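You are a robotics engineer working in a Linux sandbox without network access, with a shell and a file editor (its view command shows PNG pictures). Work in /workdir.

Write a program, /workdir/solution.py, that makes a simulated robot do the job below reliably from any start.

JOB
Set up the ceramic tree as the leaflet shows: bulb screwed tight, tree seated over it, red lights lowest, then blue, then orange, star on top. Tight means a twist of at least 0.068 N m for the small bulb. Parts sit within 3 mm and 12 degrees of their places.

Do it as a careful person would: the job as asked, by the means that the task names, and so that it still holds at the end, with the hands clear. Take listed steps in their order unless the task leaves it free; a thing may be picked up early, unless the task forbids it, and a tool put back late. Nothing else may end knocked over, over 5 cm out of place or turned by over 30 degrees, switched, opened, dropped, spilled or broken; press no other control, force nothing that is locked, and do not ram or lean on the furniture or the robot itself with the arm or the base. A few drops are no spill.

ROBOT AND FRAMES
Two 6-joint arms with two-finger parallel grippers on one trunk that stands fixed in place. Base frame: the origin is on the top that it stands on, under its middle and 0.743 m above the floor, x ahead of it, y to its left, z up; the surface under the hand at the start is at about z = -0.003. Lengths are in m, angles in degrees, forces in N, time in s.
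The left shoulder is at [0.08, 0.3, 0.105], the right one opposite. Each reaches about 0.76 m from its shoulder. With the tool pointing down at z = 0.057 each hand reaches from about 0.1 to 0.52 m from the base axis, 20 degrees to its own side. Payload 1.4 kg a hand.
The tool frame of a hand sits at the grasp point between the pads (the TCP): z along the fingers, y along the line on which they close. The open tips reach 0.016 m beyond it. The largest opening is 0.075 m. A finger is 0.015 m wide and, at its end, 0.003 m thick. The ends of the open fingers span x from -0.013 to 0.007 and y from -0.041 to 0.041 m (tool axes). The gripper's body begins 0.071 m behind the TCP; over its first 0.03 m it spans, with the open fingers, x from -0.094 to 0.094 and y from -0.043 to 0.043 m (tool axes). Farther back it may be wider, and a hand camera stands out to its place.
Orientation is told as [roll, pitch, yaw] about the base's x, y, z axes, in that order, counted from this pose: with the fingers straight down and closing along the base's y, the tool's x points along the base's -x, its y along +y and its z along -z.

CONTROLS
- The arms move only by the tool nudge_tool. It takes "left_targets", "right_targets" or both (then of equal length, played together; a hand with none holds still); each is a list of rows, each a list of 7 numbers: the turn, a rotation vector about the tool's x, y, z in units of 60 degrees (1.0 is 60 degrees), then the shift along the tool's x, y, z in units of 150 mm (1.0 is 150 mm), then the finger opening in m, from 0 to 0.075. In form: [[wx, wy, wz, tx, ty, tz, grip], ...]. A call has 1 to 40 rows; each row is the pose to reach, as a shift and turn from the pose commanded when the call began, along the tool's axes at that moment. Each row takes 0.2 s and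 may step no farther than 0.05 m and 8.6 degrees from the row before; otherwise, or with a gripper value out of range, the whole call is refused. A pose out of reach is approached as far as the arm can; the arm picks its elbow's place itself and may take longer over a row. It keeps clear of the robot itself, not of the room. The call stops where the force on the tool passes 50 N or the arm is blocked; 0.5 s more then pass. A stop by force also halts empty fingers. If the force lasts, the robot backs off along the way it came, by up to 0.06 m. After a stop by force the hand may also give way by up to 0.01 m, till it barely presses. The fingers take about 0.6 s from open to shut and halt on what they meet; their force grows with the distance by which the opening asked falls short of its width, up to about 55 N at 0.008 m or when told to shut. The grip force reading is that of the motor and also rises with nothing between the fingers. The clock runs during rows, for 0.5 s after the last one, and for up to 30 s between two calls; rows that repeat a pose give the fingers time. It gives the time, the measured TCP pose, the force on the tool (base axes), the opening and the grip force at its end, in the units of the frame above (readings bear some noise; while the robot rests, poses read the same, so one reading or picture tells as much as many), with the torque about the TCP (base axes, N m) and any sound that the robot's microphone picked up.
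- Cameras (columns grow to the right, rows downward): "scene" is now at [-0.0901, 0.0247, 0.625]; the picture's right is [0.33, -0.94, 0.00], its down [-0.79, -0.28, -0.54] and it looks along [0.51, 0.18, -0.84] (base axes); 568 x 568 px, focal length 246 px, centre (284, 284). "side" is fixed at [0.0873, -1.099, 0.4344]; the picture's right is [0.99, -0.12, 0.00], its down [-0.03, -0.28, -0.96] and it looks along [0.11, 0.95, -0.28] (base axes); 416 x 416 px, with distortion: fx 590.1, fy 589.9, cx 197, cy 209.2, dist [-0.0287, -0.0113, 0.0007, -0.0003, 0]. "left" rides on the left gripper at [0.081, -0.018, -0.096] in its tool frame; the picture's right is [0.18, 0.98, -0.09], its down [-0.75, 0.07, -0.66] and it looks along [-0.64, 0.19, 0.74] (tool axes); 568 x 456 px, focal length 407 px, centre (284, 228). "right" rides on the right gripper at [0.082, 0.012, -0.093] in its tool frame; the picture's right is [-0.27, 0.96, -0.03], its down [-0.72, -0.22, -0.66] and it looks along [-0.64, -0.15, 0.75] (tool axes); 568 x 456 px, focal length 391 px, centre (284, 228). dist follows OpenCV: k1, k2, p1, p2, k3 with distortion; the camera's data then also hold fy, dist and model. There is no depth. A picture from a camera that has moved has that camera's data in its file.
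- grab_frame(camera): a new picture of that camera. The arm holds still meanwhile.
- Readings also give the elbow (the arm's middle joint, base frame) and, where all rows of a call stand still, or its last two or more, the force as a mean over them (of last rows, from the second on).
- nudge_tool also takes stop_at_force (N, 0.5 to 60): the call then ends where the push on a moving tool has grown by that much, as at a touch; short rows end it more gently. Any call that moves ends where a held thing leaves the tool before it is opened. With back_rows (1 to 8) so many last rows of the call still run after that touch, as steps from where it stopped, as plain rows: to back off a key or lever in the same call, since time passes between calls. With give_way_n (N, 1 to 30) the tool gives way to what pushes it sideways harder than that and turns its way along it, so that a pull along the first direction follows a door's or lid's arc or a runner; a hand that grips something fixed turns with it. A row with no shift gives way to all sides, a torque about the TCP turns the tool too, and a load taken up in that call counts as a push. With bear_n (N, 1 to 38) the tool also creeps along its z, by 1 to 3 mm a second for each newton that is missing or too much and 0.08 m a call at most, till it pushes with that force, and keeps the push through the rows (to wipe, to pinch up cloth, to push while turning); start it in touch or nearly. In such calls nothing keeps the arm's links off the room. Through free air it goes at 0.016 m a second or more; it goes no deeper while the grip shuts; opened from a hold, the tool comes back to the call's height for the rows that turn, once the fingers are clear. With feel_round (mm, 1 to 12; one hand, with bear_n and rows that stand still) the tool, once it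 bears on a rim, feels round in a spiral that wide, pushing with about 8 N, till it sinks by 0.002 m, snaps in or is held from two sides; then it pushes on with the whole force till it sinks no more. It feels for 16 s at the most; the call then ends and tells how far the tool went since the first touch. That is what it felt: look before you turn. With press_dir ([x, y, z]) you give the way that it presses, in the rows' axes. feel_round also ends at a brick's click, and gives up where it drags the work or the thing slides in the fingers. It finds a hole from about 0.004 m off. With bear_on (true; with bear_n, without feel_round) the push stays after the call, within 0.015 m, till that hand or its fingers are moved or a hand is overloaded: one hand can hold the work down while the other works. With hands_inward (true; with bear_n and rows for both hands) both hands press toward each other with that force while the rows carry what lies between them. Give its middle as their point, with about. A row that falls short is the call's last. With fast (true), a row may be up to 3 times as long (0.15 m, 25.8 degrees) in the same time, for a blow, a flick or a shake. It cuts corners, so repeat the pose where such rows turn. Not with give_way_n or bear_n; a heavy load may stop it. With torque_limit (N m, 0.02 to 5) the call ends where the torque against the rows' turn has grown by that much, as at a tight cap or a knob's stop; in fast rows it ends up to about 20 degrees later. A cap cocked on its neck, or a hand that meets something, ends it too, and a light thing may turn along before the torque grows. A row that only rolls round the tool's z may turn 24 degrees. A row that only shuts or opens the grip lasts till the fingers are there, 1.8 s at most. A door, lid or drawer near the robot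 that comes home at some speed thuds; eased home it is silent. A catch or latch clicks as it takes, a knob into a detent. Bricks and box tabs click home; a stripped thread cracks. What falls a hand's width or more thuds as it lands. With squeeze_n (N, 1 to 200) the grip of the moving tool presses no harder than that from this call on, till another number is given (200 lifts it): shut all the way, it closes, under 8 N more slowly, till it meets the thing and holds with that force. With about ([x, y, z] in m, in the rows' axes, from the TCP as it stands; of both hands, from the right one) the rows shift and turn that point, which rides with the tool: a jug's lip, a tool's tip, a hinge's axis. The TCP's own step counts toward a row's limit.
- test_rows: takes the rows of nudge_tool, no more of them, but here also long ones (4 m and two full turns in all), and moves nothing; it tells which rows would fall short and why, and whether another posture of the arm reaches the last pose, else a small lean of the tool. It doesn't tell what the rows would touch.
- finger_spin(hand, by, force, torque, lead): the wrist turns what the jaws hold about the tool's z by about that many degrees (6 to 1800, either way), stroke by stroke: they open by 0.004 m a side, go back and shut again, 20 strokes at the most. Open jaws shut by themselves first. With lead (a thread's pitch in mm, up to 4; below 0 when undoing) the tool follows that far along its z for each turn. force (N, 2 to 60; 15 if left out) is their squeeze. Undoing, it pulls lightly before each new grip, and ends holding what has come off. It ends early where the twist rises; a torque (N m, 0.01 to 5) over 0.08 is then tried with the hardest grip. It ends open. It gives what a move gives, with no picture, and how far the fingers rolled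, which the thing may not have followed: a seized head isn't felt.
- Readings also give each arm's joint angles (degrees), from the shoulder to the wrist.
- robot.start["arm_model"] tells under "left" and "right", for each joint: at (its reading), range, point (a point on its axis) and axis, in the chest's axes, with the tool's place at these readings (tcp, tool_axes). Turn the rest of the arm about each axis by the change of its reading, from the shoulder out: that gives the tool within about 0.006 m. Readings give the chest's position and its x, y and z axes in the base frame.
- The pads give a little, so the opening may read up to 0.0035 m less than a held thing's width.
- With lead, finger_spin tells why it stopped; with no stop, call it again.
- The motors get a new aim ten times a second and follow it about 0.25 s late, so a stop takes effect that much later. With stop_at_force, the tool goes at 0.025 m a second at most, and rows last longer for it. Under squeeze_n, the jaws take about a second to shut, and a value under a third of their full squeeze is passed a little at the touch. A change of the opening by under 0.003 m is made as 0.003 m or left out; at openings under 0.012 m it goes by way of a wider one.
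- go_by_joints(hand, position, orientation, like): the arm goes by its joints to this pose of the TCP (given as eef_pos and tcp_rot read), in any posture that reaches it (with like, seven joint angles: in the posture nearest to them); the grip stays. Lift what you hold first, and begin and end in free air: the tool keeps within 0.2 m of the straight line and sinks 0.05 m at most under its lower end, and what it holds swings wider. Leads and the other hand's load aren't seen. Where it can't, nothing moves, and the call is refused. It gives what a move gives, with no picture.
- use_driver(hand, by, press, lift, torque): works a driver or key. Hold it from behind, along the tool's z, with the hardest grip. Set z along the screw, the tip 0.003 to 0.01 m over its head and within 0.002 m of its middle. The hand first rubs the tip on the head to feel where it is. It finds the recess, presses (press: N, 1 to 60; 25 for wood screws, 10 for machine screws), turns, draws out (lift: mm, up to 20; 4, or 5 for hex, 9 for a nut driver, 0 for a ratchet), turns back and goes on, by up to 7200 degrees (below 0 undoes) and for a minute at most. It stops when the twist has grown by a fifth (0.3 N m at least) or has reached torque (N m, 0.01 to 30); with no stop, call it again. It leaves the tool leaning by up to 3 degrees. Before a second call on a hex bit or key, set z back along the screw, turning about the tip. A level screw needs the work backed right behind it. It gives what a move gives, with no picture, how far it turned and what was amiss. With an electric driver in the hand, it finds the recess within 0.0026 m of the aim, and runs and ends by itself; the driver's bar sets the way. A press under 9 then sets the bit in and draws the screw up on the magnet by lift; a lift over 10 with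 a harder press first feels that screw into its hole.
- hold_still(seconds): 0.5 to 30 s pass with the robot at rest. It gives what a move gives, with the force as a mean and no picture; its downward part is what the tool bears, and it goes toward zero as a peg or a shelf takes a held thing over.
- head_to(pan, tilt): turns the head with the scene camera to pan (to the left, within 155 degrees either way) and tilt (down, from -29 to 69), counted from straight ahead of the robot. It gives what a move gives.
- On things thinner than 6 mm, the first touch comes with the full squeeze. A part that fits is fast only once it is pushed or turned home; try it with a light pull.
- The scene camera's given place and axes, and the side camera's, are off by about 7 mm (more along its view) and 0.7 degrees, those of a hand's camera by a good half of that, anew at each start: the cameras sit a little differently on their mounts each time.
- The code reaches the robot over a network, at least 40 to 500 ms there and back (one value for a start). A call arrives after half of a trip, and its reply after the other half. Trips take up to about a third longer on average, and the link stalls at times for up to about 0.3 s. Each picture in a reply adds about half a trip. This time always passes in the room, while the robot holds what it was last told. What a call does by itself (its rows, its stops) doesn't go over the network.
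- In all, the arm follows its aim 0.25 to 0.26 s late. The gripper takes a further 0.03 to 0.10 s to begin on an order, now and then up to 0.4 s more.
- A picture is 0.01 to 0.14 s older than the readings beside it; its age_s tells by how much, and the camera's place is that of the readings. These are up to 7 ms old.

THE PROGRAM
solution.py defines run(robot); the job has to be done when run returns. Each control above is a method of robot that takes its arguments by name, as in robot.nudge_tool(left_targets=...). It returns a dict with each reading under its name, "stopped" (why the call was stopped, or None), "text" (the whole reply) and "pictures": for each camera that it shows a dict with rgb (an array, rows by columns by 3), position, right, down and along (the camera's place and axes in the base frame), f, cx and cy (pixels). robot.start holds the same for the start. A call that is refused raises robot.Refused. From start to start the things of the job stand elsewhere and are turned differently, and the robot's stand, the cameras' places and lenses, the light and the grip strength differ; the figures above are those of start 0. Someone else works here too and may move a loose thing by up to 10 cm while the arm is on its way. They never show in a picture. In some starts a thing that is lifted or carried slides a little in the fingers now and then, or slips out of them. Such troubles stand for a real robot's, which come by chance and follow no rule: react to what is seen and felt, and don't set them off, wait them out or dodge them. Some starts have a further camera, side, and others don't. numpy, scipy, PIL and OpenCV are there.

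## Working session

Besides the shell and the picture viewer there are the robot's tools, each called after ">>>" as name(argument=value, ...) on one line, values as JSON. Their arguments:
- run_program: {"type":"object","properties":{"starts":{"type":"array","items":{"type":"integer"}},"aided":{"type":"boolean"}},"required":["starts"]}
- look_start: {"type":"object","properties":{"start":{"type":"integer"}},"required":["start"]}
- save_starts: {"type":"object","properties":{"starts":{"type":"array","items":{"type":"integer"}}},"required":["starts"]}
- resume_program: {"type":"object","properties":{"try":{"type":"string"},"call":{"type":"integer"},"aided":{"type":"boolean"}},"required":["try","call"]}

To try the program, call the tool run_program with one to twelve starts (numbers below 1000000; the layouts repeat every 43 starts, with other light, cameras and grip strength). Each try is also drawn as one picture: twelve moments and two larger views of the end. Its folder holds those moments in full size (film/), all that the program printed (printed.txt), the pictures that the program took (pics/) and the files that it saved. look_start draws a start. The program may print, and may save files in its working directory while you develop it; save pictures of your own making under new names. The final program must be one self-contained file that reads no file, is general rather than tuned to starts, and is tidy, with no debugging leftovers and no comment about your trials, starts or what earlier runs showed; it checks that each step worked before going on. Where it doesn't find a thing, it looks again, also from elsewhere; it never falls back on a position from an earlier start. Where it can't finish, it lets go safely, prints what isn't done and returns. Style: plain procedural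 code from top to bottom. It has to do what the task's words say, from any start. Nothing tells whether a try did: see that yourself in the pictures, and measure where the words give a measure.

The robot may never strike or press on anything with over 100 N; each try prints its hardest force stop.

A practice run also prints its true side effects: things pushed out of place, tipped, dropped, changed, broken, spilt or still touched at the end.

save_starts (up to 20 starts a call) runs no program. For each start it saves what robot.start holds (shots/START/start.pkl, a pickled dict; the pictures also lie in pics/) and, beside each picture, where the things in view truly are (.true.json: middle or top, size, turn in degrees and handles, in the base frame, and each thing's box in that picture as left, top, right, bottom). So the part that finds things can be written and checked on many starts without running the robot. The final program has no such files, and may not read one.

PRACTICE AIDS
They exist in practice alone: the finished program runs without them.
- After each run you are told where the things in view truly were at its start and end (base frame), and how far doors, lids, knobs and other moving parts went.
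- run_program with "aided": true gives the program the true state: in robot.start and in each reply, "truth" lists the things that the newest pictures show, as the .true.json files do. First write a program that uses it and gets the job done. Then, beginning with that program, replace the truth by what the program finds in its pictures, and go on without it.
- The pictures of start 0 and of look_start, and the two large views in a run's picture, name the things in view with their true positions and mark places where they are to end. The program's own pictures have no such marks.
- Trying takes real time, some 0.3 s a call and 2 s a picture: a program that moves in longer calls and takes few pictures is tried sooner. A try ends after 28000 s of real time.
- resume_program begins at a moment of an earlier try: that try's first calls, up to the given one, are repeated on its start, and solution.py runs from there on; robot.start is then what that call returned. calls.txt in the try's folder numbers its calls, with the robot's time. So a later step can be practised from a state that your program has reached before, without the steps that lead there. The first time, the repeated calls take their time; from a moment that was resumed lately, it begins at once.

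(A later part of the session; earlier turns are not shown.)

```bash
cd /workdir && wc -l src/* && cat src/l_skills.py
```

```text
    33 src/a_head.py
   136 src/b_kin.py
    92 src/c_shapes.py
   187 src/d_plan.py
   193 src/e_edges.py
   376 src/f_world.py
   136 src/g_move.py
   167 src/h_room.py
   229 src/i_look.py
   256 src/j_find.py
   238 src/k_grasp.py
   402 src/l_skills.py
   222 src/z_run.py
  2667 total

# ---------------------------------------------------------------- taking and putting

def glide(hand, goal, free=True, pace=0.2):
    """Takes the tool slowly along a straight line."""
    now = tool_at(hand)
    move = move_size(inv(now) @ goal)
    shares = np.linspace(0, 1, int(length(move[:3]) / 0.012) + 2)[1:, None]
    way = joints_for(hand, now @ small_move(shares * move))
    if (joint_room(hand, way) < -1.5 * DEG).any():
        raise Trouble("the %s hand can't reach" % hand)
    if not follow(hand, list(way), free=free, pace=pace):
        raise Trouble("the %s hand was stopped" % hand)


def standoff(hand, T):
    """A roomy pose near T, with a free straight line between the two."""
    arm = S.arm[hand]
    ways = unit(np.r_[[UP, UP / 2 - T[:3, 2]], lathe([(0.7, 1), (1, 0.3)], count=8)])
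    poses = shift(*(ways[:, None] * np.array([0, 0.008, 0.016, 0.027, 0.04])[:, None]).T) @ T
    q = joints_for(hand, poses)
    gap = clearance(hand, np.nan_to_num(q).reshape(-1, 6), all_solids(hand), max(arm.opening, arm.grip), load_of(hand))
    gap = np.where(joint_room(hand, q) > 2 * DEG, gap.reshape(q.shape[:2]), -1)
    worth = np.minimum(gap, 0.022) - 0.03 * length((poses - T)[..., :3, 3]) - 0.03 * length((poses - T)[..., :2, 3])
    worth[1:][np.minimum.accumulate(gap[1:]) < min(gap[0, 0] - 0.0005, 0.006)] = -2
    return poses[np.unravel_index(worth.argmax(), worth.shape)]


def views_of(hand, thing):
    """Looks with a hand, and with the other one if that is watching; tells what each made of the thing."""
    return [look(eye, thing).shown[thing] for eye in (OTHER[hand], hand) if eye == hand or S.arm[eye].busy]


def confirm(hand, thing):
    """Looks, and makes sure that the pictures don't speak against the thing being where it should be."""
    if thing.on == hand and not is_holding(hand, thing):
        raise Trouble("the %s has left the fingers" % thing.kind)
    verdicts = views_of(hand, thing)
    if False in verdicts and True not in verdicts:
        raise Trouble("the %s is not seen where it was" % thing.kind)


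def is_holding(hand, thing):
    return S.arm[hand].width > width_of(thing.kind, hold_on(thing)) - 0.0065


def roomy(hand, thing, T, least):
    """The widest opening that leaves the fingers as much room outside as inside, at and above the pose T."""
    spare, gaps = np.arange(least, 0.024, 0.003), []
    openings = np.minimum(width_of(thing.kind, inv(pose_of(thing)) @ T) + spare, 0.075)
    solids = things_solids([thing]) + room_solids(hand) + [box(shift(0, 0, table_height() - 1), (2, 2, 1))]
    for opening in openings:
        balls = hand_balls(hand, opening)
        at = carry(shift(0, 0, np.array([0, 0.011, 0.022])) @ T, balls[:, :3]).reshape(-1, 3)
        gaps.append([(distance_to(solid, at) - np.tile(balls[:, 3], 3)).min() for solid in solids])
    return openings[(gaps >= np.minimum(np.array(gaps[0]) - 0.0007, spare[:, None] / 2)).all(1).cumprod().sum() - 1]


SQUEEZE = {"tree": 45, "bulb": 14}


def take(hand, thing, hold):
    """Goes down round a thing, with its eye on it, and grips it."""
    kind, width = thing.kind, width_of(thing.kind, hold)
    planned, pads = pose_of(thing) @ hold, (0, 0, 0.011)

    def goal(lift):
        off = miss_of(planned, pose_of(thing) @ hold, pads)
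        if length(off[:3]) > 0.012 or angle_between(pose_of(thing)[:3, 2], (planned @ inv(hold))[:3, 2]) > 12 * DEG:
            raise Trouble("the %s has moved" % kind)
        return shift(*off[:3] + UP * lift) @ planned

    thing.taken_from = pose_of(thing)
    set_grip(hand, roomy(hand, thing, planned, TO_TAKE))
    travel(hand, joints_for(hand, standoff(hand, goal(0.022))))
    confirm(hand, thing)
    glide(hand, goal(0.022))
    confirm(hand, thing)
    for lift, within in [(0.008, (1.5, 1.5, 2.5)), (0, (1.3, 1.3, 1))]:
        edge_to(hand, goal(lift), pads, within, 2.5, 3)
        confirm(hand, thing)
    edge_to(hand, goal(0), pads, (1.6, 1.6, 1.2), 3, 2)
    S.log("take", kind, thing.number, "miss", miss_of(tool_at(hand), goal(0), pads) / U6)  # DEV
    if length(miss_of(tool_at(hand), goal(0), pads)[:3]) > 0.0045:
        raise Trouble("the fingers don't get round the %s" % kind)
    set_grip(hand, 0, squeeze_n=SQUEEZE.get(kind, 20))
    S.log("  width", S.arm[hand].width / MM, width / MM, "force", S.reply[hand + "_gripper_force"])  # DEV
    if not -0.0065 < S.arm[hand].width - width < 0.003:
        set_grip(hand, width + TO_TAKE)
        raise Trouble("the fingers did not get hold of the %s" % kind)
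    pinch(hand, thing)
    if kind == "tree":
        S.arm[hand].weight, start = 5.0, tool_at(hand)
        for lift in (0.018, 0.03):
            glide(hand, shift(0, 0, lift) @ start)
    lift_off(hand, LIFT[kind] - 0.03 * (kind == "tree"))
    confirm(hand, thing)


def pinch(hand, thing):
    """Notes that a thing now rides on a hand, squarely between the pads."""
    jog(thing.on)
    ride_on(thing, hand)
    pads = inv(thing.anchor) @ shift(0, 0, 0.011)
    unsettle(thing, doubt_of(np.array([0.5, 2, 0.5]), np.array([3, 2, 3]), scaled(pads, 1 / size())))
    x = with_changes()
    T = inv(tool_at(hand, x=x)) @ pose_of(thing, x)
    if abs(pads[2, 1]) < 0.7:
        assume_zero(np.c_[point_of(T, (0, 0, pads[2, 3]))[:, 1], T[:, 1, 2]], [0.25 * MM, 1.2 * DEG])
        ride_on(thing, hand)
    S.arm[hand].opening = width_of(thing.kind, pads)


def jog(thing, amount=40):
    """Notes that a big thing, and what it stands on, may have been pushed a little."""
    if thing in S.things:
        unsettle(thing, amount * wobble(thing))
        jog(thing.on, amount)


def lift_off(hand, height):
    """Straight up, then away to where there is room."""
    for share in (1, 0.6, 0.3):
        if joint_room(hand, joints_for(hand, shift(0, 0, share * height) @ tool_at(hand))) > -DEG:
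            glide(hand, shift(0, 0, share * height) @ tool_at(hand), False, 0.12)
            break
    glide(hand, standoff(hand, tool_at(hand)))


def unload(hand):
    """Stops bearing a weight, or pressing down."""
    arm = S.arm[hand]
    if arm.weight:
        arm.weight = 0.0
        send(hand, [arm.joints], pace=0.15)


def let_go(hand, thing, carrier):
    unload(hand)
    ride_on(thing, carrier)
    set_grip(hand, roomy(hand, thing, tool_at(hand), TO_LET_GO))


def post_watch(hand, goals, points, target):
    """Brings the other hand's camera to where it sees some points while this hand works at the goals."""
    arm, other, big = S.arm[hand], OTHER[hand], target.kind == "tree"
    arm.busy = [arm.joints] + list(joints_for(hand, np.array(goals)))
    own_view = ((goals[-1] @ mount_of(hand))[:3, 3], np.full(len(points), not big))
    try:
        go_and_look(points, (0.16, 0.38), [own_view], target, steep=(10, 50), gap=0.018)
        S.arm[other].busy = [S.arm[other].joints]
    except Trouble as e:
        S.log("no watch", e)  # DEV
        park(other)
    finally:
        arm.busy = []


SIDESTEPS = [(0, 0), (0, 0), (2.5, 0), (-2.5, 0), (5, 0), (-5, 0), (0, 2.5), (0, -2.5)]  # mm toward the camera, and across


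def bring(hand, thing, place, steps):
    """Brings a held thing over its place and down by steps (height, allowed miss sideways), looking at each.

    Where it lands on the rim, it tries again a little to the side."""
    kind = thing.kind
    costs = cost_table(kind, seat_pose(place), hold_on(thing)[None], [thing], True)[list(SIDE).index(hand), 0]
    if not np.isfinite(costs.min()):
        raise Trouble("the %s can't be put there as it is held" % kind)
    spin = spins_for(kind, seat_pose(place), True)[costs.argmin()]
    lead = (0, 0, 0) if seat_pose(place)[2, 2] > 0.5 else (0, 0, MIDDLE[kind] * MM * size())
    unwatched = place.on is not None

    def goal(lift, aside=0):
        return shift(*UP * lift + aside) @ seat_pose(place) @ spin @ hold_on(thing)

    def check():
        confirm(hand, thing)
        if place.on and place.on.misses > 1:
            raise Trouble("the %s is not seen where it was" % place.on.kind)

    def has_slid():
        return length(S.x[thing.slot[:3]]) > 0.0017

    def goes_in(aside):
        force = np.inf
        for k, (lift, within) in enumerate(steps):
            allowed = np.array([within, within, max(1.5, lift / 15)])
            for attempts_left in range(2 if k else 4, -1, -1):
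                edge_to(hand, goal(lift * MM, aside), point_of(inv(hold_on(thing)), lead), allowed, 2.5, 3, force)
                check()
                miss = miss_of(tool_at(hand), goal(lift * MM, aside), point_of(inv(hold_on(thing)), lead))[:3] / MM
                S.log("  bring", kind, lift, miss, "slip", S.x[thing.slot] / U6, np.array(S.reply[hand + "_force"]), S.arm[hand].weight or "")  # DEV
                presses = pressure(hand) > force
                guided = k >= len(steps) - 2 and length(miss[:2]) < (2.5 if presses else 5)  # the place holds it sideways
                if length((miss / allowed)[2 * guided:]) < (1.4 if attempts_left else 2.2):
                    break
                held_up = k and (attempts_left < 2 or presses) and miss[2] < -1.5 * allowed[2]
                if held_up or not attempts_left:
                    return guided and kind not in STEPS and lift - miss[2] < 5.5  # a stem that is half in slides home
            force = min(force, max(pressure(hand) + 2, 3.4))
        return True

    travel(hand, joints_for(hand, standoff(hand, goal(LIFT[kind]))))
    to_camera = (goal(0) @ mount_of(hand) - seat_pose(place))[:3, 3]
    unsure = kind == "tree" or angle_between(to_camera, UP) > 48 * DEG or thing.tries
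    for tried, (x, y) in enumerate(SIDESTEPS if place.on and kind != "tree" else SIDESTEPS[:2]):
        check()
        glide(hand, goal(LIFT[kind]))
        check()
        if unwatched and (unsure or tried or has_slid()):
            points = lathe([(61, -20), (70, 25)], count=8) if kind == "tree" else lathe([(4, 13), (4, 23)], count=4)
            post_watch(hand, [goal(0), goal(0.015)], carry(seat_pose(place), points * MM * size()), thing)
            unwatched = False
        if goes_in(point_of(turn(2, heading(to_camera)), (x * MM, y * MM, 0))):
            return spin
        S.log("RIM", tried)  # DEV
        glide(hand, shift(0, 0, (goal(LIFT[kind]) - tool_at(hand))[2, 3]) @ tool_at(hand), False, 0.12)
    thing.missed += [(hand, hold_on(thing))] * (kind != "tree")
    raise Trouble("the %s does not go into its place" % kind)


STEPS = {"tree": [(60, 3), (35, 3), (13, 1.2), (5, 1.5), (0, 2)], "bulb": [(10, 1), (4, 1.5), (0, 2)]}


def put(hand, thing, place):
    """Puts a held thing in its place, and checks that it stays there."""
    kind = thing.kind
    steps = STEPS.get(kind, [(15, 0.8), (8, 1.3), (1.5, 1.6)]) if place.on else [(8, 3), (1.5 * (kind != "tree"), 4)]
    spin = bring(hand, thing, place, steps)
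    if kind in STEPS and place.on:
        glide(hand, shift(0, 0, -0.003) @ tool_at(hand), False)
    let_go(hand, thing, place.on)
    jog(place.on)
    if kind == "tree":
        doubt = doubt_of(1.5, np.array([0.7, 0.7, 3]))
    else:
        doubt = doubt_of(np.array([0.5, 0.5, 1.5]), 4) if place.on else doubt_of(2, 5, middle_of(thing))
    set_pose(thing, place.on, place.anchor @ spin, doubt)
    thing.checked = not place.name
    views_of(hand, thing)
    lift_off(hand, 0.022)
    confirm(hand, thing)
    S.arm[OTHER[hand]].busy = []
    S.log("put", kind, move_size(inv(seat_pose(place) @ spin) @ pose_of(thing)) / U6)  # DEV


def put_aside(hand, thing):
    """Sets a held thing down on the table, without relying on how exactly it sits in the fingers."""
    spots, load, S.at_work = free_spots(thing), load_of(hand), (hand, thing)
    if not len(spots):
        raise Trouble("there is no room for the %s on the table" % thing.kind)
    if thing.kind == "tree":
        low = hold_on(thing)
    else:
        low = shift(0, 0, max((load[:, 2] + load[:, 3]).max(), 0.024)) @ turn(1, np.pi)
    tools = shift(*(spots + UP * table_height()).T)[:, None] @ turn(2, np.arange(0, 360, 20) * DEG) @ low
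    cost = work_cost(hand, tools, S.arm[hand].opening + TO_TAKE, 0.03, [thing], spots[:1])
    cost += 8 * length(spots - thing.taken_from[:3, 3])[:, None]
    cost += 40 * np.maximum(0.18 - length(spots - pose_of(the("base"))[:3, 3]), 0)[:, None]
    T = tools[np.unravel_index(cost.argmin(), cost.shape)]
    S.log("put aside", thing.kind, T[:3, 3] / MM, cost.min())  # DEV
    travel(hand, joints_for(hand, shift(0, 0, 0.03) @ T))
    glide(hand, T, False, 0.12)
    let_go(hand, thing, None)
    lift_off(hand, 0.04)
    S.at_work = None


def push(thing, hand, T, way):
    """Pushes a thing with the shut fingers to where it is easier to take."""
    S.at_work, planned = (hand, thing), spot_on(thing, (0, 0, MIDDLE[thing.kind]))
    S.log("push", thing.kind, thing.number, hand, way / MM)  # DEV

    def goal(lift):
        return shift(*np.clip(spot_on(thing, (0, 0, MIDDLE[thing.kind])) - planned, -0.008, 0.008) + UP * lift) @ T

    set_grip(hand, 0.003)
    travel(hand, joints_for(hand, standoff(hand, goal(0.022))))
    confirm(hand, thing)
    glide(hand, goal(0.022))
    for lift in (0.008, 0):
        confirm(hand, thing)
        edge_to(hand, goal(lift), FINGERTIP, (1.5, 1.5, 1), 2.5, 3)
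    start = goal(0)
    thing.misses = MISSES
    for end in (way, way - 0.005 * unit(way)):
        glide(hand, shift(*end) @ start, False, 0.06)
    lift_off(hand, 0.03)
    S.at_work = None
    lose(thing)


def carry_out(move):
    hand, thing, S.inspected = move.hand, move.thing, False
    S.log("move", thing.kind, thing.number, hand, move.to.name, "cost", move.cost, "lean", round(wrap(np.arctan2(-move.hold[2, 0], move.hold[2, 2]) - np.pi) / DEG))  # DEV
    S.at_work = hand, thing
    if thing.on != hand:
        thing.failed.append((hand, pose_of(thing) @ move.hold))  # until it is done
        take(hand, thing, move.hold)
    put(hand, thing, move.to)
    S.at_work, thing.failed = None, thing.failed[:-1]


# ---------------------------------------------------------------- screwing the bulb in

TIGHT = 0.068  # N m
HOME, PITCH = 29.3, 2.8  # the height of the bulb's foot on the base when it is home, and its thread's pitch (mm)


def bulb_height():
    return (inv(pose_of(the("base"))) @ pose_of(the("bulb")))[2, 3] / MM / size()


def over_bulb(yaw, lift=0.0):
    """Tool poses that grip the bulb from above, on the socket's axis."""
    x, y, z = spot_on(the("base"), (0, 0, np.clip(bulb_height(), HOME, 37) + MIDDLE["bulb"]))
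    return shift(x, y, z + 0.008 + lift) @ turn(2, yaw) @ turn(1, np.pi)


def best_swing():
    """The hand, and the falling yaws of its tool, for the longest free stroke round the bulb."""
    yaws, best = np.arange(360, -150, -7.5) * DEG, (0, None, None)
    for hand in SIDE:
        cost = work_cost(hand, over_bulb(yaws), 0.038, 0.025, [the("bulb")], marks_of(the("base")))
        cost += S.random.uniform(0, the("bulb").tries)
        for first, count in itertools.product(range(48), range(5, 22)):
            worth = count / (2 + cost[first:first + count].max())
            if worth > best[0]:
                best = worth, hand, yaws[first:first + count]
    if not best[0]:
        raise Trouble("no hand has room to turn the bulb")
    return best[1:]


def twist_on(hand, count):
    """The mean twist of the last reading and of some new ones."""
    replies = [S.reply] + [note(S.robot.hold_still(seconds=0.5)) for _ in range(count)]
    return np.mean([reply[hand + "_ft_torque"][2] for reply in replies])


def screw_in():
    """Turns the bulb stroke by stroke with a light grip that slips on it, then harder, till the twist is enough.

    The hand presses down meanwhile, so that the base stays where it is."""
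    bulb, base = the("bulb"), the("base")
    hand, yaws = best_swing()
    S.at_work = hand, bulb
    opening = 2 * GIRTH["bulb"] * MM * size() + 0.013

    def swing(angles, press=0.0):
        S.arm[hand].weight = -press
        if not follow(hand, list(joints_for(hand, over_bulb(angles, -0.002 * bool(press)))), free=not press, still=2):
            raise Trouble("the hand was stopped while it turned")

    def release():
        unload(hand)
        set_grip(hand, opening)

    set_grip(hand, opening)
    travel(hand, joints_for(hand, standoff(hand, over_bulb(yaws[0], 0.025))))
    confirm(hand, bulb)
    glide(hand, over_bulb(yaws[0], 0.025))
    confirm(hand, bulb)
    glide(hand, over_bulb(yaws[0]))
    swing(yaws[:4])
    idle = twist_on(hand, 8)  # what the wrist's own friction shows as
    swing(yaws[3::-1])
    squeeze, turned, hard = 6.0, 0.0, False
    for _ in range(40):
        confirm(hand, bulb)
        to_go = (bulb_height() - HOME) / PITCH * 360
        stroke = yaws[:5 if hard else int(np.clip(to_go + 40, 60, 150) / 7.5) + 1]
        edge_to(hand, over_bulb(yaws[0]), (0, 0, 0.008), (1, 1, 2), 2, 3)
        set_grip(hand, 0, squeeze_n=squeeze)
        swing(stroke, min(0.7 * squeeze, 15))
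        twist = twist_on(hand, 2) - idle  # read at once, as it fades when the pads creep
        enough = twist > TIGHT + (0.045 if hard else 0.1)  # with a margin for the readings' noise
        S.log("   ", np.array(S.reply[hand + "_force"]), miss_of(tool_at(hand), over_bulb(stroke[-1]), (0, 0, 0)) / U6)  # DEV
        release()
        jog(base, 400)
        unsettle(bulb, doubt_of(np.array([0.2, 0.2, 1]), 1))
        confirm(hand, bulb)
        turned += stroke[0] - stroke[-1]
        S.log("stroke", round(turned / DEG), "squeeze", squeeze, "twist", twist, "idle", idle, "height", bulb_height())  # DEV
        if enough and bulb_height() < HOME + 2:
            S.tight = True
            break
        if enough:  # it binds before it is down: back out and start the thread anew
            set_grip(hand, 0, squeeze_n=squeeze + 8)
            swing(stroke[::-1], 5.0)
            release()
        else:
            swing(stroke[::-1])
        hard = twist > 0.04
        squeeze = min(1.4 * max(squeeze, 8), 28) if hard else 6 + 4 * (to_go < 250) + 3 * (turned > 1200 * DEG)
    if not S.tight:
        raise Trouble("the bulb does not get tight")
    base.sure = False  # it may have turned with the bulb
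    lift_off(hand, 0.03)
    S.at_work = None
```

```bash
cd /workdir && for d in runs/027_*; do echo == $d; grep -E 'stroke' $d/log.txt | tail -n 4 | cut -c1-150; done; echo; grep -E -B1 'stroke' runs/027_start48/log.txt | cut -c1-150
```

```text
== runs/027_start44
212 378s p64 stroke 630 squeeze 6 twist 0.00889 idle 0.0244 height 31.4
225 402s p66 stroke 780 squeeze 6 twist -0.00444 idle 0.0244 height 30.3
236 423s p68 stroke 892 squeeze 10 twist 0.122 idle 0.0244 height 29.6
246 439s p70 stroke 922 squeeze 14 twist 0.266 idle 0.0244 height 29.3
== runs/027_start45
155 280s p46 stroke 600 squeeze 6 twist 0.0156 idle 0.0244 height 31.9
166 301s p48 stroke 750 squeeze 6 twist 0.0356 idle 0.0244 height 30.8
180 325s p50 stroke 900 squeeze 6 twist 0.0656 idle 0.0244 height 29.9
191 342s p52 stroke 930 squeeze 11.2 twist 0.172 idle 0.0244 height 29.7
== runs/027_start47
181 375s p52 stroke 600 squeeze 6 twist -0.00222 idle 0.0256 height 31.3
192 397s p54 stroke 750 squeeze 6 twist -0.0156 idle 0.0256 height 30.4
203 419s p56 stroke 862 squeeze 10 twist 0.141 idle 0.0256 height 29.4
216 440s p58 stroke 892 squeeze 14 twist 0.251 idle 0.0256 height 29.4
== runs/027_start48
170 328s p49 stroke 750 squeeze 6 twist -0.00667 idle 0.01 height 31.9
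181 349s p51 stroke 900 squeeze 6 twist 0.01 idle 0.01 height 30.9
192 371s p53 stroke 1050 squeeze 6 twist 0.16 idle 0.01 height 29.9
202 388s p55 stroke 1080 squeeze 11.2 twist 0.25 idle 0.01 height 29.5
== runs/027_start51
170 326s p50 stroke 600 squeeze 6 twist 0.0189 idle 0.0344 height 32.1
182 347s p52 stroke 750 squeeze 6 twist 0.00556 idle 0.0344 height 30.9
194 369s p54 stroke 900 squeeze 6 twist 0.0489 idle 0.0344 height 29.8
205 387s p56 stroke 930 squeeze 11.2 twist 0.182 idle 0.0344 height 29.3
== runs/027_start55
220 383s p67 stroke 780 squeeze 11.2 twist 0.0244 idle 0.0122 height 30.7
232 402s p69 stroke 930 squeeze 10 twist 0.00778 idle 0.0122 height 30.1
242 420s p71 stroke 1005 squeeze 10 twist 0.111 idle 0.0122 height 29.4
251 433s p73 stroke 1035 squeeze 14 twist 0.301 idle 0.0122 height 29.2
== runs/027_start56
367 640s p102 stroke 960 squeeze 10 twist 0.0156 idle 0.0178 height 30.4
377 655s p104 stroke 1020 squeeze 10 twist 0.0222 idle 0.0178 height 30
387 669s p106 stroke 1080 squeeze 10 twist 0.166 idle 0.0178 height 29.6
397 684s p108 stroke 1110 squeeze 14 twist 0.122 idle 0.0178 height 29.7
== runs/027_start58
189 310s p62 stroke 600 squeeze 6 twist -0.0111 idle 0.0378 height 31.6
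200 330s p64 stroke 750 squeeze 6 twist -0.00444 idle 0.0378 height 30.6
211 349s p66 stroke 892 squeeze 10 twist 0.0622 idle 0.0378 height 29.4
224 368s p68 stroke 922 squeeze 14 twist 0.156 idle 0.0378 height 29.5
== runs/027_start64
238 536s p66 stroke 900 squeeze 6 twist 0.02 idle 0.0167 height 30.8
250 559s p68 stroke 1012 squeeze 10 twist 0.0133 idle 0.0167 height 30
259 578s p70 stroke 1095 squeeze 10 twist 0.05 idle 0.0167 height 29.6
269 597s p72 stroke 1125 squeeze 14 twist 0.12 idle 0.0167 height 29.4
== runs/027_start67
185 367s p51 stroke 750 squeeze 6 twist 0.0156 idle 0.0211 height 31.2
197 389s p53 stroke 900 squeeze 6 twist 0.0256 idle 0.0211 height 30
208 409s p55 stroke 975 squeeze 10 twist 0.149 idle 0.0211 height 29.5
218 424s p57 stroke 1005 squeeze 14 twist 0.292 idle 0.0211 height 29.6
== runs/027_start71
239 541s p67 stroke 1050 squeeze 6 twist 0.0122 idle 0.0211 height 30
250 560s p69 stroke 1118 squeeze 10 twist 0.106 idle 0.0211 height 29.4
260 574s p71 stroke 1148 squeeze 14 twist 0.0422 idle 0.0211 height 29.3
269 586s p73 stroke 1178 squeeze 19.6 twist 0.162 idle 0.0211 height 29.2

119 233s p40     [0.6,-1.0,5.7] [-1.0,-1.2,1.9,0.5,0.4,-0.9]
122 236s p41 stroke 150 squeeze 6 twist 0.0267 idle 0.01 height 36
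131 256s p42     [0.2,-0.3,5.8] [-1.2,-1.2,1.2,0.4,0.3,-0.7]
134 258s p43 stroke 300 squeeze 6 twist 0.01 idle 0.01 height 35
143 279s p44     [1.5,0.0,4.9] [-1.3,-1.1,1.5,0.4,0.3,-0.6]
146 282s p45 stroke 450 squeeze 6 twist 0.0267 idle 0.01 height 34
155 302s p46     [1.5,-1.5,5.2] [-0.7,-0.8,2.2,0.2,-0.0,-0.5]
158 305s p47 stroke 600 squeeze 6 twist 0.03 idle 0.01 height 33
167 326s p48     [1.2,-1.3,6.4] [-0.7,-1.0,1.6,0.5,0.4,-0.7]
170 328s p49 stroke 750 squeeze 6 twist -0.00667 idle 0.01 height 31.9
178 347s p50     [1.1,-1.9,5.7] [-0.6,-0.8,0.8,0.6,0.4,-0.6]
181 349s p51 stroke 900 squeeze 6 twist 0.01 idle 0.01 height 30.9
189 368s p52     [0.9,-1.8,4.8] [0.2,-1.5,3.2,-0.0,-0.2,-1.2]
192 371s p53 stroke 1050 squeeze 6 twist 0.16 idle 0.01 height 29.9
199 385s p54     [-0.3,1.3,7.7] [1.1,-0.5,2.3,0.3,-0.2,-1.7]
202 388s p55 stroke 1080 squeeze 11.2 twist 0.25 idle 0.01 height 29.5
```

```bash
cd /workdir && cat src/z_run.py; ls runs/027_start48 | grep -v -E '^v[0-9]|^snap' 
```

```text
# ---------------------------------------------------------------- the job

def get_ready():
    """Lifts both hands straight out of the work, measures how their cameras sit, and looks over the table."""
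    first_view = take_picture("scene")
    for hand in SIDE:
        reset_aim(hand)
        raised = S.arm[hand].joints + np.array([0, -25, -3, 0, 0, 0]) * DEG
        raised[3] = 86 * DEG
        follow(hand, [raised, parked(hand)], pace=0.7)
        for opening in (0.04, 0.075):
            set_grip(hand, opening)
            find_fingers(hand)
    S.overview = keep_view(scan_table(None))
    find_bottles(S.overview)
    find_bottles(first_view)
    find_bottles(scan_table(-25))


def learn_arm(hand):
    """Looks at the big things from a few postures, so that the filter knows the arm's faults before it works."""
    for kinds in (LANDMARKS, ["base"], ["board"]):
        points = np.concatenate([marks_of(the(kind)) for kind in kinds])
        with contextlib.suppress(Trouble):
            go_and_look(points, (0.19, 0.28), [], hands=[hand], gap=0.04)


def sits_in(thing, seat):
    """Whether a thing is within 3 mm and 12 degrees of a seat."""
    T = inv(seat_pose(seat)) @ pose_of(thing)
    if thing.kind == "bulb":  # anywhere along its thread
        T[2, 3] -= np.clip(T[2, 3], -0.009, 0.002)
    turned = abs(wrap(heading(T[:, 0]), np.pi / 2)) if thing.kind in ("star", "tree") else 0
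    return thing.on not in SIDE and length(T[:3, 3]) < 0.003 and np.hypot(angle_between(T[:3, 2], UP), turned) < 12 * DEG


def still_to_do(kind):
    """The things of a kind that are in no seat, and the seats that are empty."""
    things, seats = all_of(kind), seats_for(kind)
    return ([thing for thing in things if not any(sits_in(thing, seat) for seat in seats)],
            [seat for seat in seats if not any(sits_in(thing, seat) for thing in things)])


def lose(thing):
    """Gives up a thing's place, so that it is searched for anew."""
    S.log("lost", thing.kind, thing.number)  # DEV
    if thing.kind in LANDMARKS:
        for hand in SIDE:
            park(hand)
    else:
        middle = spot_on(thing, (0, 0, MIDDLE[thing.kind]))
        S.lost_at.append(middle)
        if thing.on in all_of("tree", "base"):  # it may still be there, so the arms go on keeping clear of it
            S.ghosts.append((thing.kind, rod(middle, middle, MIDDLE[thing.kind] * MM)))
    forget(thing)


def check_on(thing):
    """Looks at a thing from other sides; it counts as lost unless two views show it."""
    tree, earlier, shown = the("tree"), [], 0
    thing.checked, thing.misses = True, 0
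    if thing.kind in LANDMARKS and not (tree.on and thing in (tree, tree.on)):
        return lose(thing)
    unsettle(thing, 400 * wobble(thing) + doubt_of(2, 2, middle_of(thing)) * (thing is tree))
    while len(earlier) < 3 + shown and shown < 2:
        shown += bool(go_and_look(marks_of(thing), (0.16, 0.24), earlier, thing, steep=(25, 75)).shown[thing])
    S.log("check_on", thing.kind, thing.number, shown, len(earlier))  # DEV
    if shown < 2 and not riders(thing) and not (thing.kind == "bulb" and S.tight):
        lose(thing)
    thing.misses = 0


def search():
    """Looks for missing things: where one was lost, round the board, then all over the table."""
    for place in S.lost_at[::-1]:
        survey(place, 0.14, 7)
    survey(pose_of(the("board"))[:3, 3], 0.17, 3 if S.lost_at else 10)
    S.lost_at = []
    survey(np.array([0.3, 0, 0]), 0.5, 30)
    S.ghosts = [ghost for ghost in S.ghosts if ghost[0] in missing()]


def inspect():
    """Looks round the tree till each light and the star has been seen once more."""
    unseen, earlier = all_of("star", *LIGHTS), []
    points = np.array([spot_on(thing, (0, 0, 1.8 * MIDDLE[thing.kind])) for thing in unseen])
    while unseen and len(earlier) < 5:
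        shown = go_and_look(points, (0.17, 0.26), earlier, steep=(25, 80)).shown
        unseen = [thing for thing in unseen if not shown[thing]]
    S.log("inspect", len(earlier), [thing.number for thing in unseen])  # DEV
    for thing in unseen:
        check_on(thing)
    S.inspected = True


def recover():
    """After a mishap: gets the hand clear, and finds out what has become of the thing that it worked on."""
    hand, thing = S.at_work
    arm, S.at_work = S.arm[hand], None
    thing.tries += 1
    if thing.on == hand and not is_holding(hand, thing):
        ride_on(thing, None)
    if thing.on == hand:
        unsettle(thing, 200 * wobble(thing))
    else:
        thing.misses = MISSES
        unload(hand)
        if arm.grip == 0:
            set_grip(hand, max(arm.width + TO_TAKE, 0.022))
    try:
        lift_off(hand, LIFT[thing.kind] if thing.on == hand else 0.022)
    finally:
        S.arm[OTHER[hand]].busy = []


MISSES = 3  # so many pictures in a row against a thing's place call for a closer look


def take_stock():
    """Finds all things at first, and later those that aren't where they were."""
    for thing in all_of(*LANDMARKS):
        if thing.misses >= MISSES:
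            check_on(thing)
    find_landmarks()
    for thing in list(S.things):
        if thing.misses >= MISSES and thing.kind not in LANDMARKS:
            check_on(thing)
    if not S.surveyed:
        correct_room(S.overview)
        for hand in SIDE:
            learn_arm(hand)
    if S.lost_at or not S.surveyed:
        S.surveyed = True
        search()


def go_on_with(thing):
    """After a mishap with a thing that is still held: tries once more to seat it, or sets it down to begin anew."""
    seats = still_to_do(thing.kind)[1]
    due = next(kind for kind in ORDER if still_to_do(kind)[1])
    if thing.kind == due != "tree" and thing.tries % 3 and thing.misses < MISSES and seats[0].on.misses < 2:
        move = next_move([thing], seats)
        if move.cost < AWKWARD:
            return carry_out(move)
    put_aside(thing.on, thing)
    thing.misses = MISSES
    the("base").sure &= thing.kind != "tree"


def get_on_with(move):
    """Carries out a move, unless its thing lies in so tight a place that it is better pushed out first."""
    thing, cost = move.thing, move.cost + 5 * min(move.thing.tries, 2)
    if cost > 1.5 * AWKWARD and spot_on(thing, (0, 0, MIDDLE[thing.kind]))[2] < table_height() + 0.03:
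        push_cost, *how = best_push(thing)
        if push_cost < cost - EXTRA_MOVE:
            return push(thing, *how)
    if not np.isfinite(cost):
        lose(thing)
        raise Trouble("no way was found to take the %s to its place" % thing.kind)
    carry_out(move)


def do_next():
    """Does the next piece of the job; False if there is none that can be done."""
    for thing in riders("left") + riders("right"):
        go_on_with(thing)
        return True
    take_stock()
    for kind in ORDER:
        loose, seats = still_to_do(kind)
        doubtful = [thing for thing in loose if not thing.checked]
        if doubtful:
            check_on(doubtful[0])
        elif seats and loose:
            get_on_with(move_for_tree() if kind == "tree" else next_move(loose, seats))
        elif seats:
            search()
            return bool(still_to_do(kind)[0])
        elif kind == "bulb" and not S.tight:
            screw_in()
        else:
            continue
        return True
    if S.inspected:
        return False
    inspect()
    return True


def finish():
    """Sets down what is held, takes the hands away, and tells what isn't done."""
    for hand in SIDE:
        with contextlib.suppress(Trouble):
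            for thing in riders(hand):
                put_aside(hand, thing)
    for hand in SIDE:
        with contextlib.suppress(Trouble):
            park(hand)
    undone = ["%d x %s not in place" % (len(still_to_do(kind)[1]), kind) for kind in ORDER if still_to_do(kind)[1]]
    undone += ["bulb not tight"] * (not S.tight)
    print("Not done: " + ", ".join(undone) if undone else "The tree is set up.")


def run(robot):
    begin(robot)
    get_ready()
    mishaps = 0
    for _ in range(110):
        S.snap("next")  # DEV
        try:
            if S.at_work:
                recover()
            if mishaps == 9 or not do_next():
                break
            mishaps = 0
        except Exception as trouble:
            S.log("TROUBLE", trouble if isinstance(trouble, Trouble) else traceback.format_exc())  # DEV
            print("Mishap:", trouble)
            mishaps = min(mishaps + 1, 9)
    finish()
at.txt
calls.txt
film
film.png
log.txt
pics
printed.txt
rec.bin
solution.py
```

```bash
cd /workdir && cat mont.py | head -40; cat runs/027_start48/at.txt | head -20; ls runs/027_start48/pics | sed -n 70,120p | tr '\n' ' '; sed -n 1,40p runs/027_start48/log.txt | cut -c1-160
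```

```text
import sys, cv2, numpy as np
def mont(ims, cols):
    h=max(i.shape[0] for i in ims); w=max(i.shape[1] for i in ims)
    rows=(len(ims)+cols-1)//cols
    o=np.zeros((rows*h,cols*w,3),np.uint8)
    for k,i in enumerate(ims):
        r,c=divmod(k,cols); o[r*h:r*h+i.shape[0],c*w:c*w+i.shape[1]]=i
    return o
if __name__=='__main__':
    out=sys.argv[1]; cols=int(sys.argv[2]); sc=float(sys.argv[3])
    ims=[]
    for f in sys.argv[4:]:
        i=cv2.imread(f); i=cv2.resize(i,None,fx=sc,fy=sc,interpolation=cv2.INTER_CUBIC if sc>1 else cv2.INTER_AREA)
        cv2.putText(i,f[-30:],(3,12),0,0.4,(0,255,255),1); ims.append(i)
    cv2.imwrite(out,mont(ims,cols))
25 475 193
26 290 128
27 288 162
28 291 168
29 301 265
30 524 344
31 287 175
32 294 162
33 290 171
34 291 176
35 291 180
36 290 184
37 292 123
38 284 117
39 287 145
40 293 187
41 292 185
42 293 181
43 292 184
44 293 181
100_left.png 102_left.json 102_left.png 105_left.json 105_left.png 110_left.json 110_left.png 112_left.json 112_left.png 115_left.json 115_left.png 119_left.json 119_left.png 123_left.json 123_left.png 126_left.json 126_left.png 139_left.json 139_left.png 149_left.json 149_left.png 153_left.json 153_left.png 163_left.json 163_left.png 166_left.json 166_left.png 177_left.json 177_left.png 180_left.json 180_left.png 190_left.json 190_left.png 193_left.json 193_left.png 203_left.json 203_left.png 207_left.json 207_left.png 215_left.json 215_left.png 219_left.json 219_left.png 227_left.json 227_left.png 231_left.json 231_left.png 238_left.json 238_left.png 242_left.json 242_left.png 14 16s p6 find_big base 0.643 [300.2,94.2]
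14 16s p6 find_big tree 0.588 [223.7,383.4]
14 16s p6 find_big board 0.822 [339.9,-127.2]
16 24s p7 SNAP next
18 30s p8 settle base left 36
20 34s p9 settle base left 35
24 47s p10 settle tree right 63
26 50s p11 settle tree right 64
34 68s p14 settle board right -81
36 73s p15 settle board right 99
36 73s p15 leaflet moved [-6.0,4.5,3.9] bottles [[5.9,57.7,2.0],[10.9,67.3,3.4]]
55 115s p23 found star 39 0 [True, True] [413.9,-123.8,1.5] tilt 1
55 115s p23 found red 41 4.31 [True, True] [445.6,-206.7,3.6] tilt 90
55 115s p23 found red 42 5.79 [True, True] [266.2,-98.2,1.6] tilt 0
55 115s p23 found blue 43 0 [True, True] [272.0,-141.9,1.5] tilt 0
55 115s p23 found blue 44 0 [True, True] [359.8,-128.9,1.4] tilt 0
55 115s p23 found blue 45 0 [True, True] [260.0,-54.1,1.6] tilt 0
55 115s p23 found blue 46 0 [True, True] [284.7,31.5,3.6] tilt 90
55 115s p23 found orange 47 20.7 [True, True] [404.1,-214.0,3.2] tilt 89
55 115s p23 found orange 48 21.6 [True, True] [365.8,-172.9,1.4] tilt 1
55 115s p23 found orange 49 19.8 [True, True] [333.0,5.3,-3.0] tilt 1
55 115s p23 found orange 50 20.8 [True, True] [309.8,-91.3,1.5] tilt 1
57 128s p24 flip 46
57 128s p24 found red 63 4.18 [True, True, None] [342.6,-214.0,3.9] tilt 90
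57 128s p24 found bulb 71 0 [True, None, True] [400.9,-33.8,0.9] tilt 1
59 136s p25 found red 72 3.66 [True, True, None, True] [158.1,-35.3,3.5] tilt 90
59 136s p25 move bulb 71 left ('bulb', 0) cost 0.169 lean 0
71 156s p29 take bulb 71 miss [0.1,-0.2,-0.2,-0.7,-0.3,-0.3]
72 160s p29   width 22 23.4 force 16.2
83 179s p33   bring bulb 10 [0.1,0.4,0.0] slip [-0.2,0.2,0.0,0.2,0.2,-0.8] [1.2,-0.5,0.2] 
87 183s p34   bring bulb 4 [0.0,-0.0,0.5] slip [-0.2,0.2,0.0,0.3,0.2,-0.9] [1.2,-1.1,0.0] 
89 186s p35   bring bulb 0 [-0.1,-0.1,-0.8] slip [-0.2,0.2,0.0,0.3,0.2,-1.0] [-0.5,-0.1,1.5] 
95 193s p37 put bulb [-0.1,0.0,0.7,0.1,-0.1,-0.2]
95 193s p37 SNAP next
119 233s p40     [0.6,-1.0,5.7] [-1.0,-1.2,1.9,0.5,0.4,-0.9]
122 236s p41 stroke 150 squeeze 6 twist 0.0267 idle 0.01 height 36
131 256s p42     [0.2,-0.3,5.8] [-1.2,-1.2,1.2,0.4,0.3,-0.7]
134 258s p43 stroke 300 squeeze 6 twist 0.01 idle 0.01 height 35
143 279s p44     [1.5,0.0,4.9] [-1.3,-1.1,1.5,0.4,0.3,-0.6]
146 282s p45 stroke 450 squeeze 6 twist 0.0267 idle 0.01 height 34
```

```bash
cd /workdir && P=runs/027_start48/pics; python mont.py view/a.png 3 0.8 $P/163_left.png $P/177_left.png $P/190_left.png $P/166_left.png $P/180_left.png $P/193_left.png
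```

```text
(no output)
```

View /workdir/view/a.png

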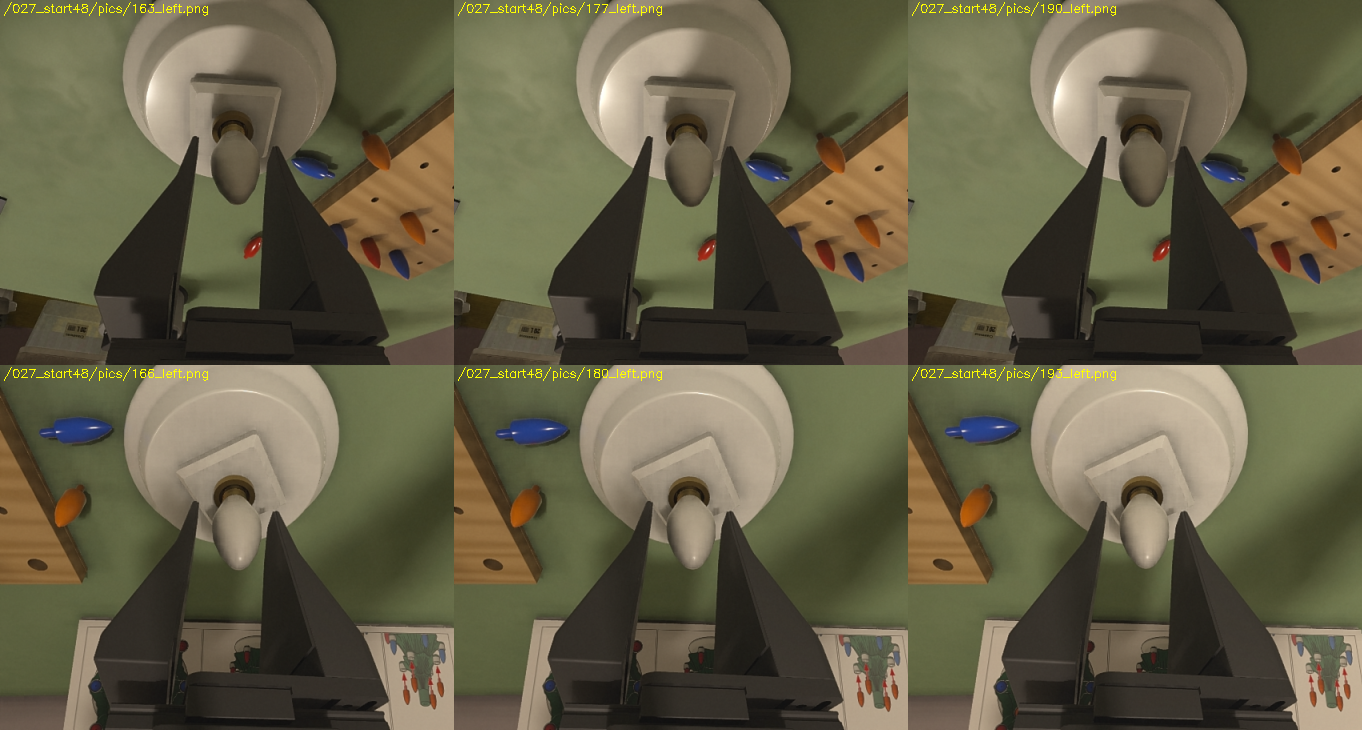

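```bash
cd /workdir && P=runs/027_start48/pics; python mont.py view/a.png 3 0.8 $P/190_left.png $P/203_left.png $P/207_left.png $P/215_left.png $P/219_left.png $P/227_left.png; sed -n 40,75p runs/027_start48/log.txt | cut -c1-160; sed -n 205,235p runs/027_start48/calls.txt | cut -c1-150
```

```text
146 282s p45 stroke 450 squeeze 6 twist 0.0267 idle 0.01 height 34
155 302s p46     [1.5,-1.5,5.2] [-0.7,-0.8,2.2,0.2,-0.0,-0.5]
158 305s p47 stroke 600 squeeze 6 twist 0.03 idle 0.01 height 33
167 326s p48     [1.2,-1.3,6.4] [-0.7,-1.0,1.6,0.5,0.4,-0.7]
170 328s p49 stroke 750 squeeze 6 twist -0.00667 idle 0.01 height 31.9
178 347s p50     [1.1,-1.9,5.7] [-0.6,-0.8,0.8,0.6,0.4,-0.6]
181 349s p51 stroke 900 squeeze 6 twist 0.01 idle 0.01 height 30.9
189 368s p52     [0.9,-1.8,4.8] [0.2,-1.5,3.2,-0.0,-0.2,-1.2]
192 371s p53 stroke 1050 squeeze 6 twist 0.16 idle 0.01 height 29.9
199 385s p54     [-0.3,1.3,7.7] [1.1,-0.5,2.3,0.3,-0.2,-1.7]
202 388s p55 stroke 1080 squeeze 11.2 twist 0.25 idle 0.01 height 29.5
204 393s p55 SNAP next
206 395s p56 settle base left 13
208 400s p57 settle base left 13
208 400s p57 move blue 46 left None cost 1.01 lean 90
217 420s p61 take blue 46 miss [-0.5,0.3,0.1,0.1,0.4,-0.1]
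218 422s p61   width 13 13.1 force 16.8
227 434s p65   bring blue 8 [0.4,-0.9,0.8] slip [-0.1,0.1,0.0,0.2,0.2,0.1] [0.2,-0.6,0.7] 
230 437s p66   bring blue 1.5 [-0.1,0.4,-0.4] slip [-0.1,0.1,0.1,0.3,0.2,0.0] [-0.4,-1.1,1.1] 
235 444s p68 put blue [0.1,-0.0,-0.9,0.6,-0.0,-0.9]
235 444s p68 SNAP next
235 444s p68 move tree 1 left ('tree', 0) cost 0.978 lean -30
245 458s p72 take tree 1 miss [0.1,-0.1,0.7,0.3,-0.9,0.1]
246 460s p72   width 22.3 22 force 38.5
261 483s p78   bring tree 60 [-1.2,0.5,0.3] slip [0.7,0.1,-0.1,0.1,-0.1,0.1] [2.5,-0.9,1.1] 1.22
264 486s p80   bring tree 35 [-0.1,-0.6,0.9] slip [0.9,-0.1,-0.1,0.0,-0.1,0.1] [1.5,-1.6,0.7] 1.22
269 492s p82   bring tree 13 [0.8,-1.2,0.6] slip [1.0,-0.2,-0.1,-0.0,-0.2,0.1] [1.9,0.2,-0.4] 1.22
272 494s p84   bring tree 5 [0.1,-0.1,-0.3] slip [1.1,-0.3,-0.1,-0.0,-0.2,0.1] [2.3,-0.6,0.3] 1.22
276 498s p86   bring tree 0 [-0.0,0.3,-0.8] slip [1.1,-0.3,-0.1,-0.1,-0.2,0.1] [1.3,-1.0,0.5] 1.22
285 507s p90 put tree [0.2,-0.3,-0.5,0.1,-0.1,0.3]
285 507s p90 SNAP next
285 507s p90 move red 42 left ('red', 0) cost 0.82 lean 0
299 536s p94 take red 42 miss [-0.0,-0.5,-0.1,0.3,-0.5,-0.1]
300 538s p94   width 12.6 13.1 force 16.1
313 562s p98   bring red 15 [-0.0,0.2,-0.5] slip [-0.1,-0.3,0.0,-0.6,0.3,-0.1] [0.6,0.2,-0.1] 
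315 564s p99   bring red 8 [-0.1,0.4,1.0] slip [-0.0,-0.3,0.0,-0.6,0.2,-0.0] [1.9,0.0,0.4] 
205 395.3 s nudge_tool
206 395.5 s grab_frame
207 400.2 s nudge_tool
208 400.4 s grab_frame
209 410.2 s nudge_tool
210 414.2 s nudge_tool
211 414.4 s grab_frame
212 416.5 s nudge_tool
213 416.7 s grab_frame
214 418.2 s nudge_tool
215 418.4 s grab_frame
216 420.0 s nudge_tool
217 420.2 s grab_frame
218 422.4 s nudge_tool
219 425.2 s nudge_tool
220 426.6 s nudge_tool
221 426.7 s grab_frame
222 430.6 s nudge_tool
223 430.8 s grab_frame
224 432.5 s nudge_tool
225 432.7 s grab_frame
226 434.4 s nudge_tool
227 434.6 s grab_frame
228 436.2 s nudge_tool
229 437.3 s nudge_tool
230 437.5 s grab_frame
231 438.9 s nudge_tool
232 439.1 s grab_frame
233 442.6 s nudge_tool
234 443.9 s nudge_tool
235 444.0 s grab_frame
```

View /workdir/view/a.png

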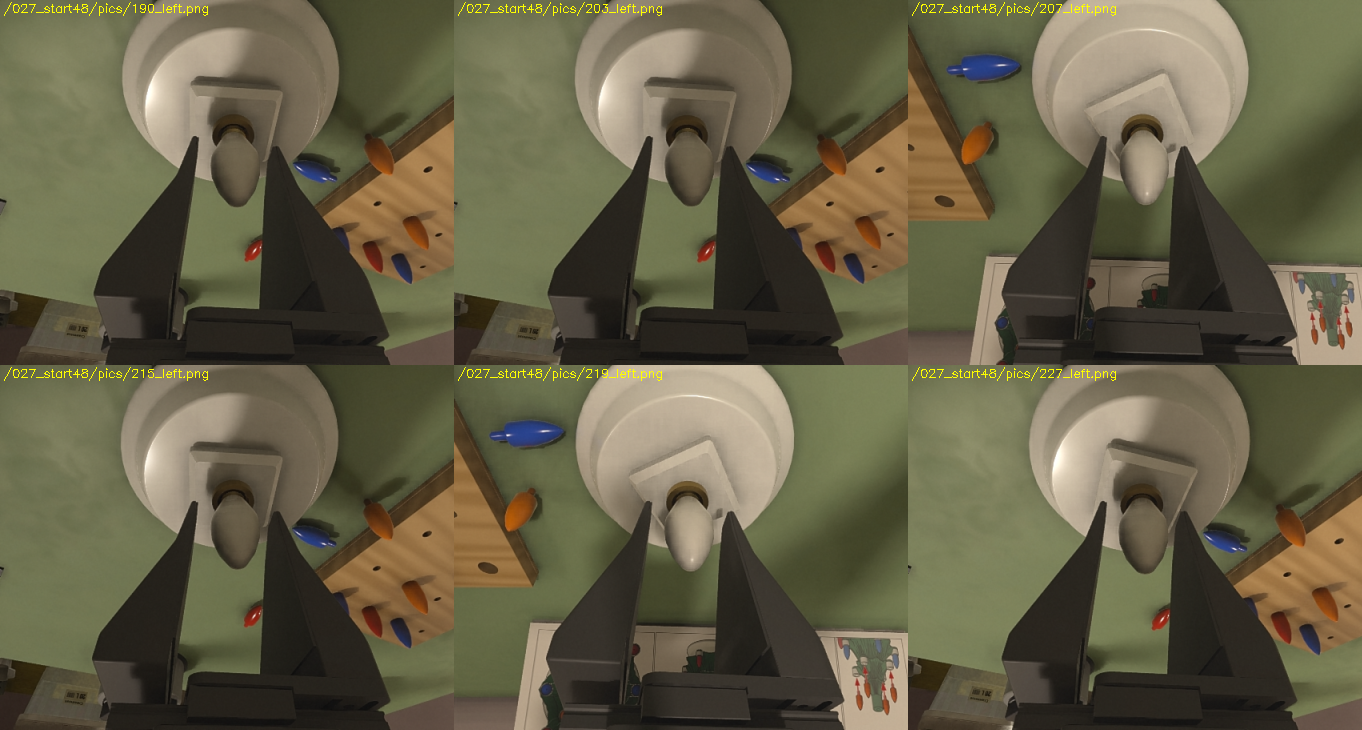

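```bash
cd /workdir && ls runs/027_start48/pics/*.png | xargs -n1 basename | grep -v '^000' | awk '{print NR": "$0}' | sed -n 46,60p | tr '\n' ' '; cat cr.py | head -30; sed -n 180,204p runs/027_start48/calls.txt | tr '\n' ';'; cat t18.py
```

```text
46: 180_left.png 47: 190_left.png 48: 193_left.png 49: 203_left.png 50: 207_left.png 51: 215_left.png 52: 219_left.png 53: 227_left.png 54: 231_left.png 55: 238_left.png 56: 242_left.png 57: 245_left.png 58: 248_left.png 59: 250_left.png 60: 252_left.png # cr.py COLS HALF ZOOM run:pic ... : crops of overlays round the fingertips (or picture centre)
import sys,cv2,numpy as np,json,os
cols,half,z=int(sys.argv[1]),int(sys.argv[2]),float(sys.argv[3]); ims=[]
for a in sys.argv[4:]:
    p=a.split(':'); run=p[0] if p[0] else run
    im=cv2.imread('runs/%s/v%03d.jpg'%(run,int(p[1]))); c=(426,300)
    if os.path.exists('runs/%s/at.txt'%run):
        c={int(l.split()[0]):tuple(int(float(x)*1.5) for x in l.split()[1:]) for l in open('runs/%s/at.txt'%run)}.get(int(p[1]),c)
    if len(p)>2: c=int(p[2]),int(p[3])
    im=cv2.getRectSubPix(im,(2*half,2*half),c); im=cv2.resize(im,None,fx=z,fy=z,interpolation=cv2.INTER_CUBIC)
    cv2.putText(im,run[4:]+' '+p[1],(3,16),0,0.55,(0,255,255),1); ims.append(im)
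while len(ims)%cols: ims.append(ims[0]*0)
cv2.imwrite('view/a.png',np.vstack([np.hstack(ims[i:i+cols]) for i in range(0,len(ims),cols)]))
180 349.4 s nudge_tool;181 349.5 s grab_frame;182 354.6 s nudge_tool;183 356.7 s nudge_tool;184 356.9 s grab_frame;185 359.2 s nudge_tool;186 363.9 s nudge_tool;187 366.1 s nudge_tool;188 367.3 s hold_still;189 368.5 s hold_still;190 369.8 s nudge_tool;191 370.8 s nudge_tool;192 371.0 s grab_frame;193 376.3 s nudge_tool;194 378.4 s nudge_tool;195 378.6 s grab_frame;196 380.6 s nudge_tool;197 383.1 s nudge_tool;198 384.2 s hold_still;199 385.4 s hold_still;200 386.9 s nudge_tool;201 388.0 s nudge_tool;202 388.2 s grab_frame;203 391.1 s nudge_tool;204 392.6 s nudge_tool;from rp import *
st,L=raw(sys.argv[1]); a,b=int(sys.argv[2]),int(sys.argv[3]); line=''
for i,(n,k,o) in enumerate(L[a:b],a+1):
    if n=='nudge_tool':
        h='left' if 'left_targets' in k else 'right'
        if 'squeeze_n' in k: print(line); line='%d sq%.0f g%.0f w%.1f tz %.2f |'%(i,k['squeeze_n'],o[h+'_gripper_force'],o[h+'_gripper_width']*1000,o[h+'_ft_torque'][2])
        elif k[h+'_targets'][0][6]==0: line+=' [%d rows g%.0f F%s tz %.2f]'%(len(k[h+'_targets']),o[h+'_gripper_force'],o[h+'_force'],o[h+'_ft_torque'][2])
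        elif len(k[h+'_targets'])==1: line+=' open %.2f'%o[h+'_ft_torque'][2]
    elif n=='hold_still': line+=' %.0f'%(100*o[h+'_ft_torque'][2])
print(line)
```

```bash
cd /workdir && P=runs/027_start48/pics; python mont.py view/a.png 3 0.8 $P/207_left.png $P/215_left.png $P/219_left.png $P/227_left.png $P/231_left.png $P/238_left.png; python t18.py 027_start48 110 204
```

```text
Traceback (most recent call last):
  File "/workdir/t18.py", line 9, in <module>
    elif n=='hold_still': line+=' %.0f'%(100*o[h+'_ft_torque'][2])
                                               ^
NameError: name 'h' is not defined
```

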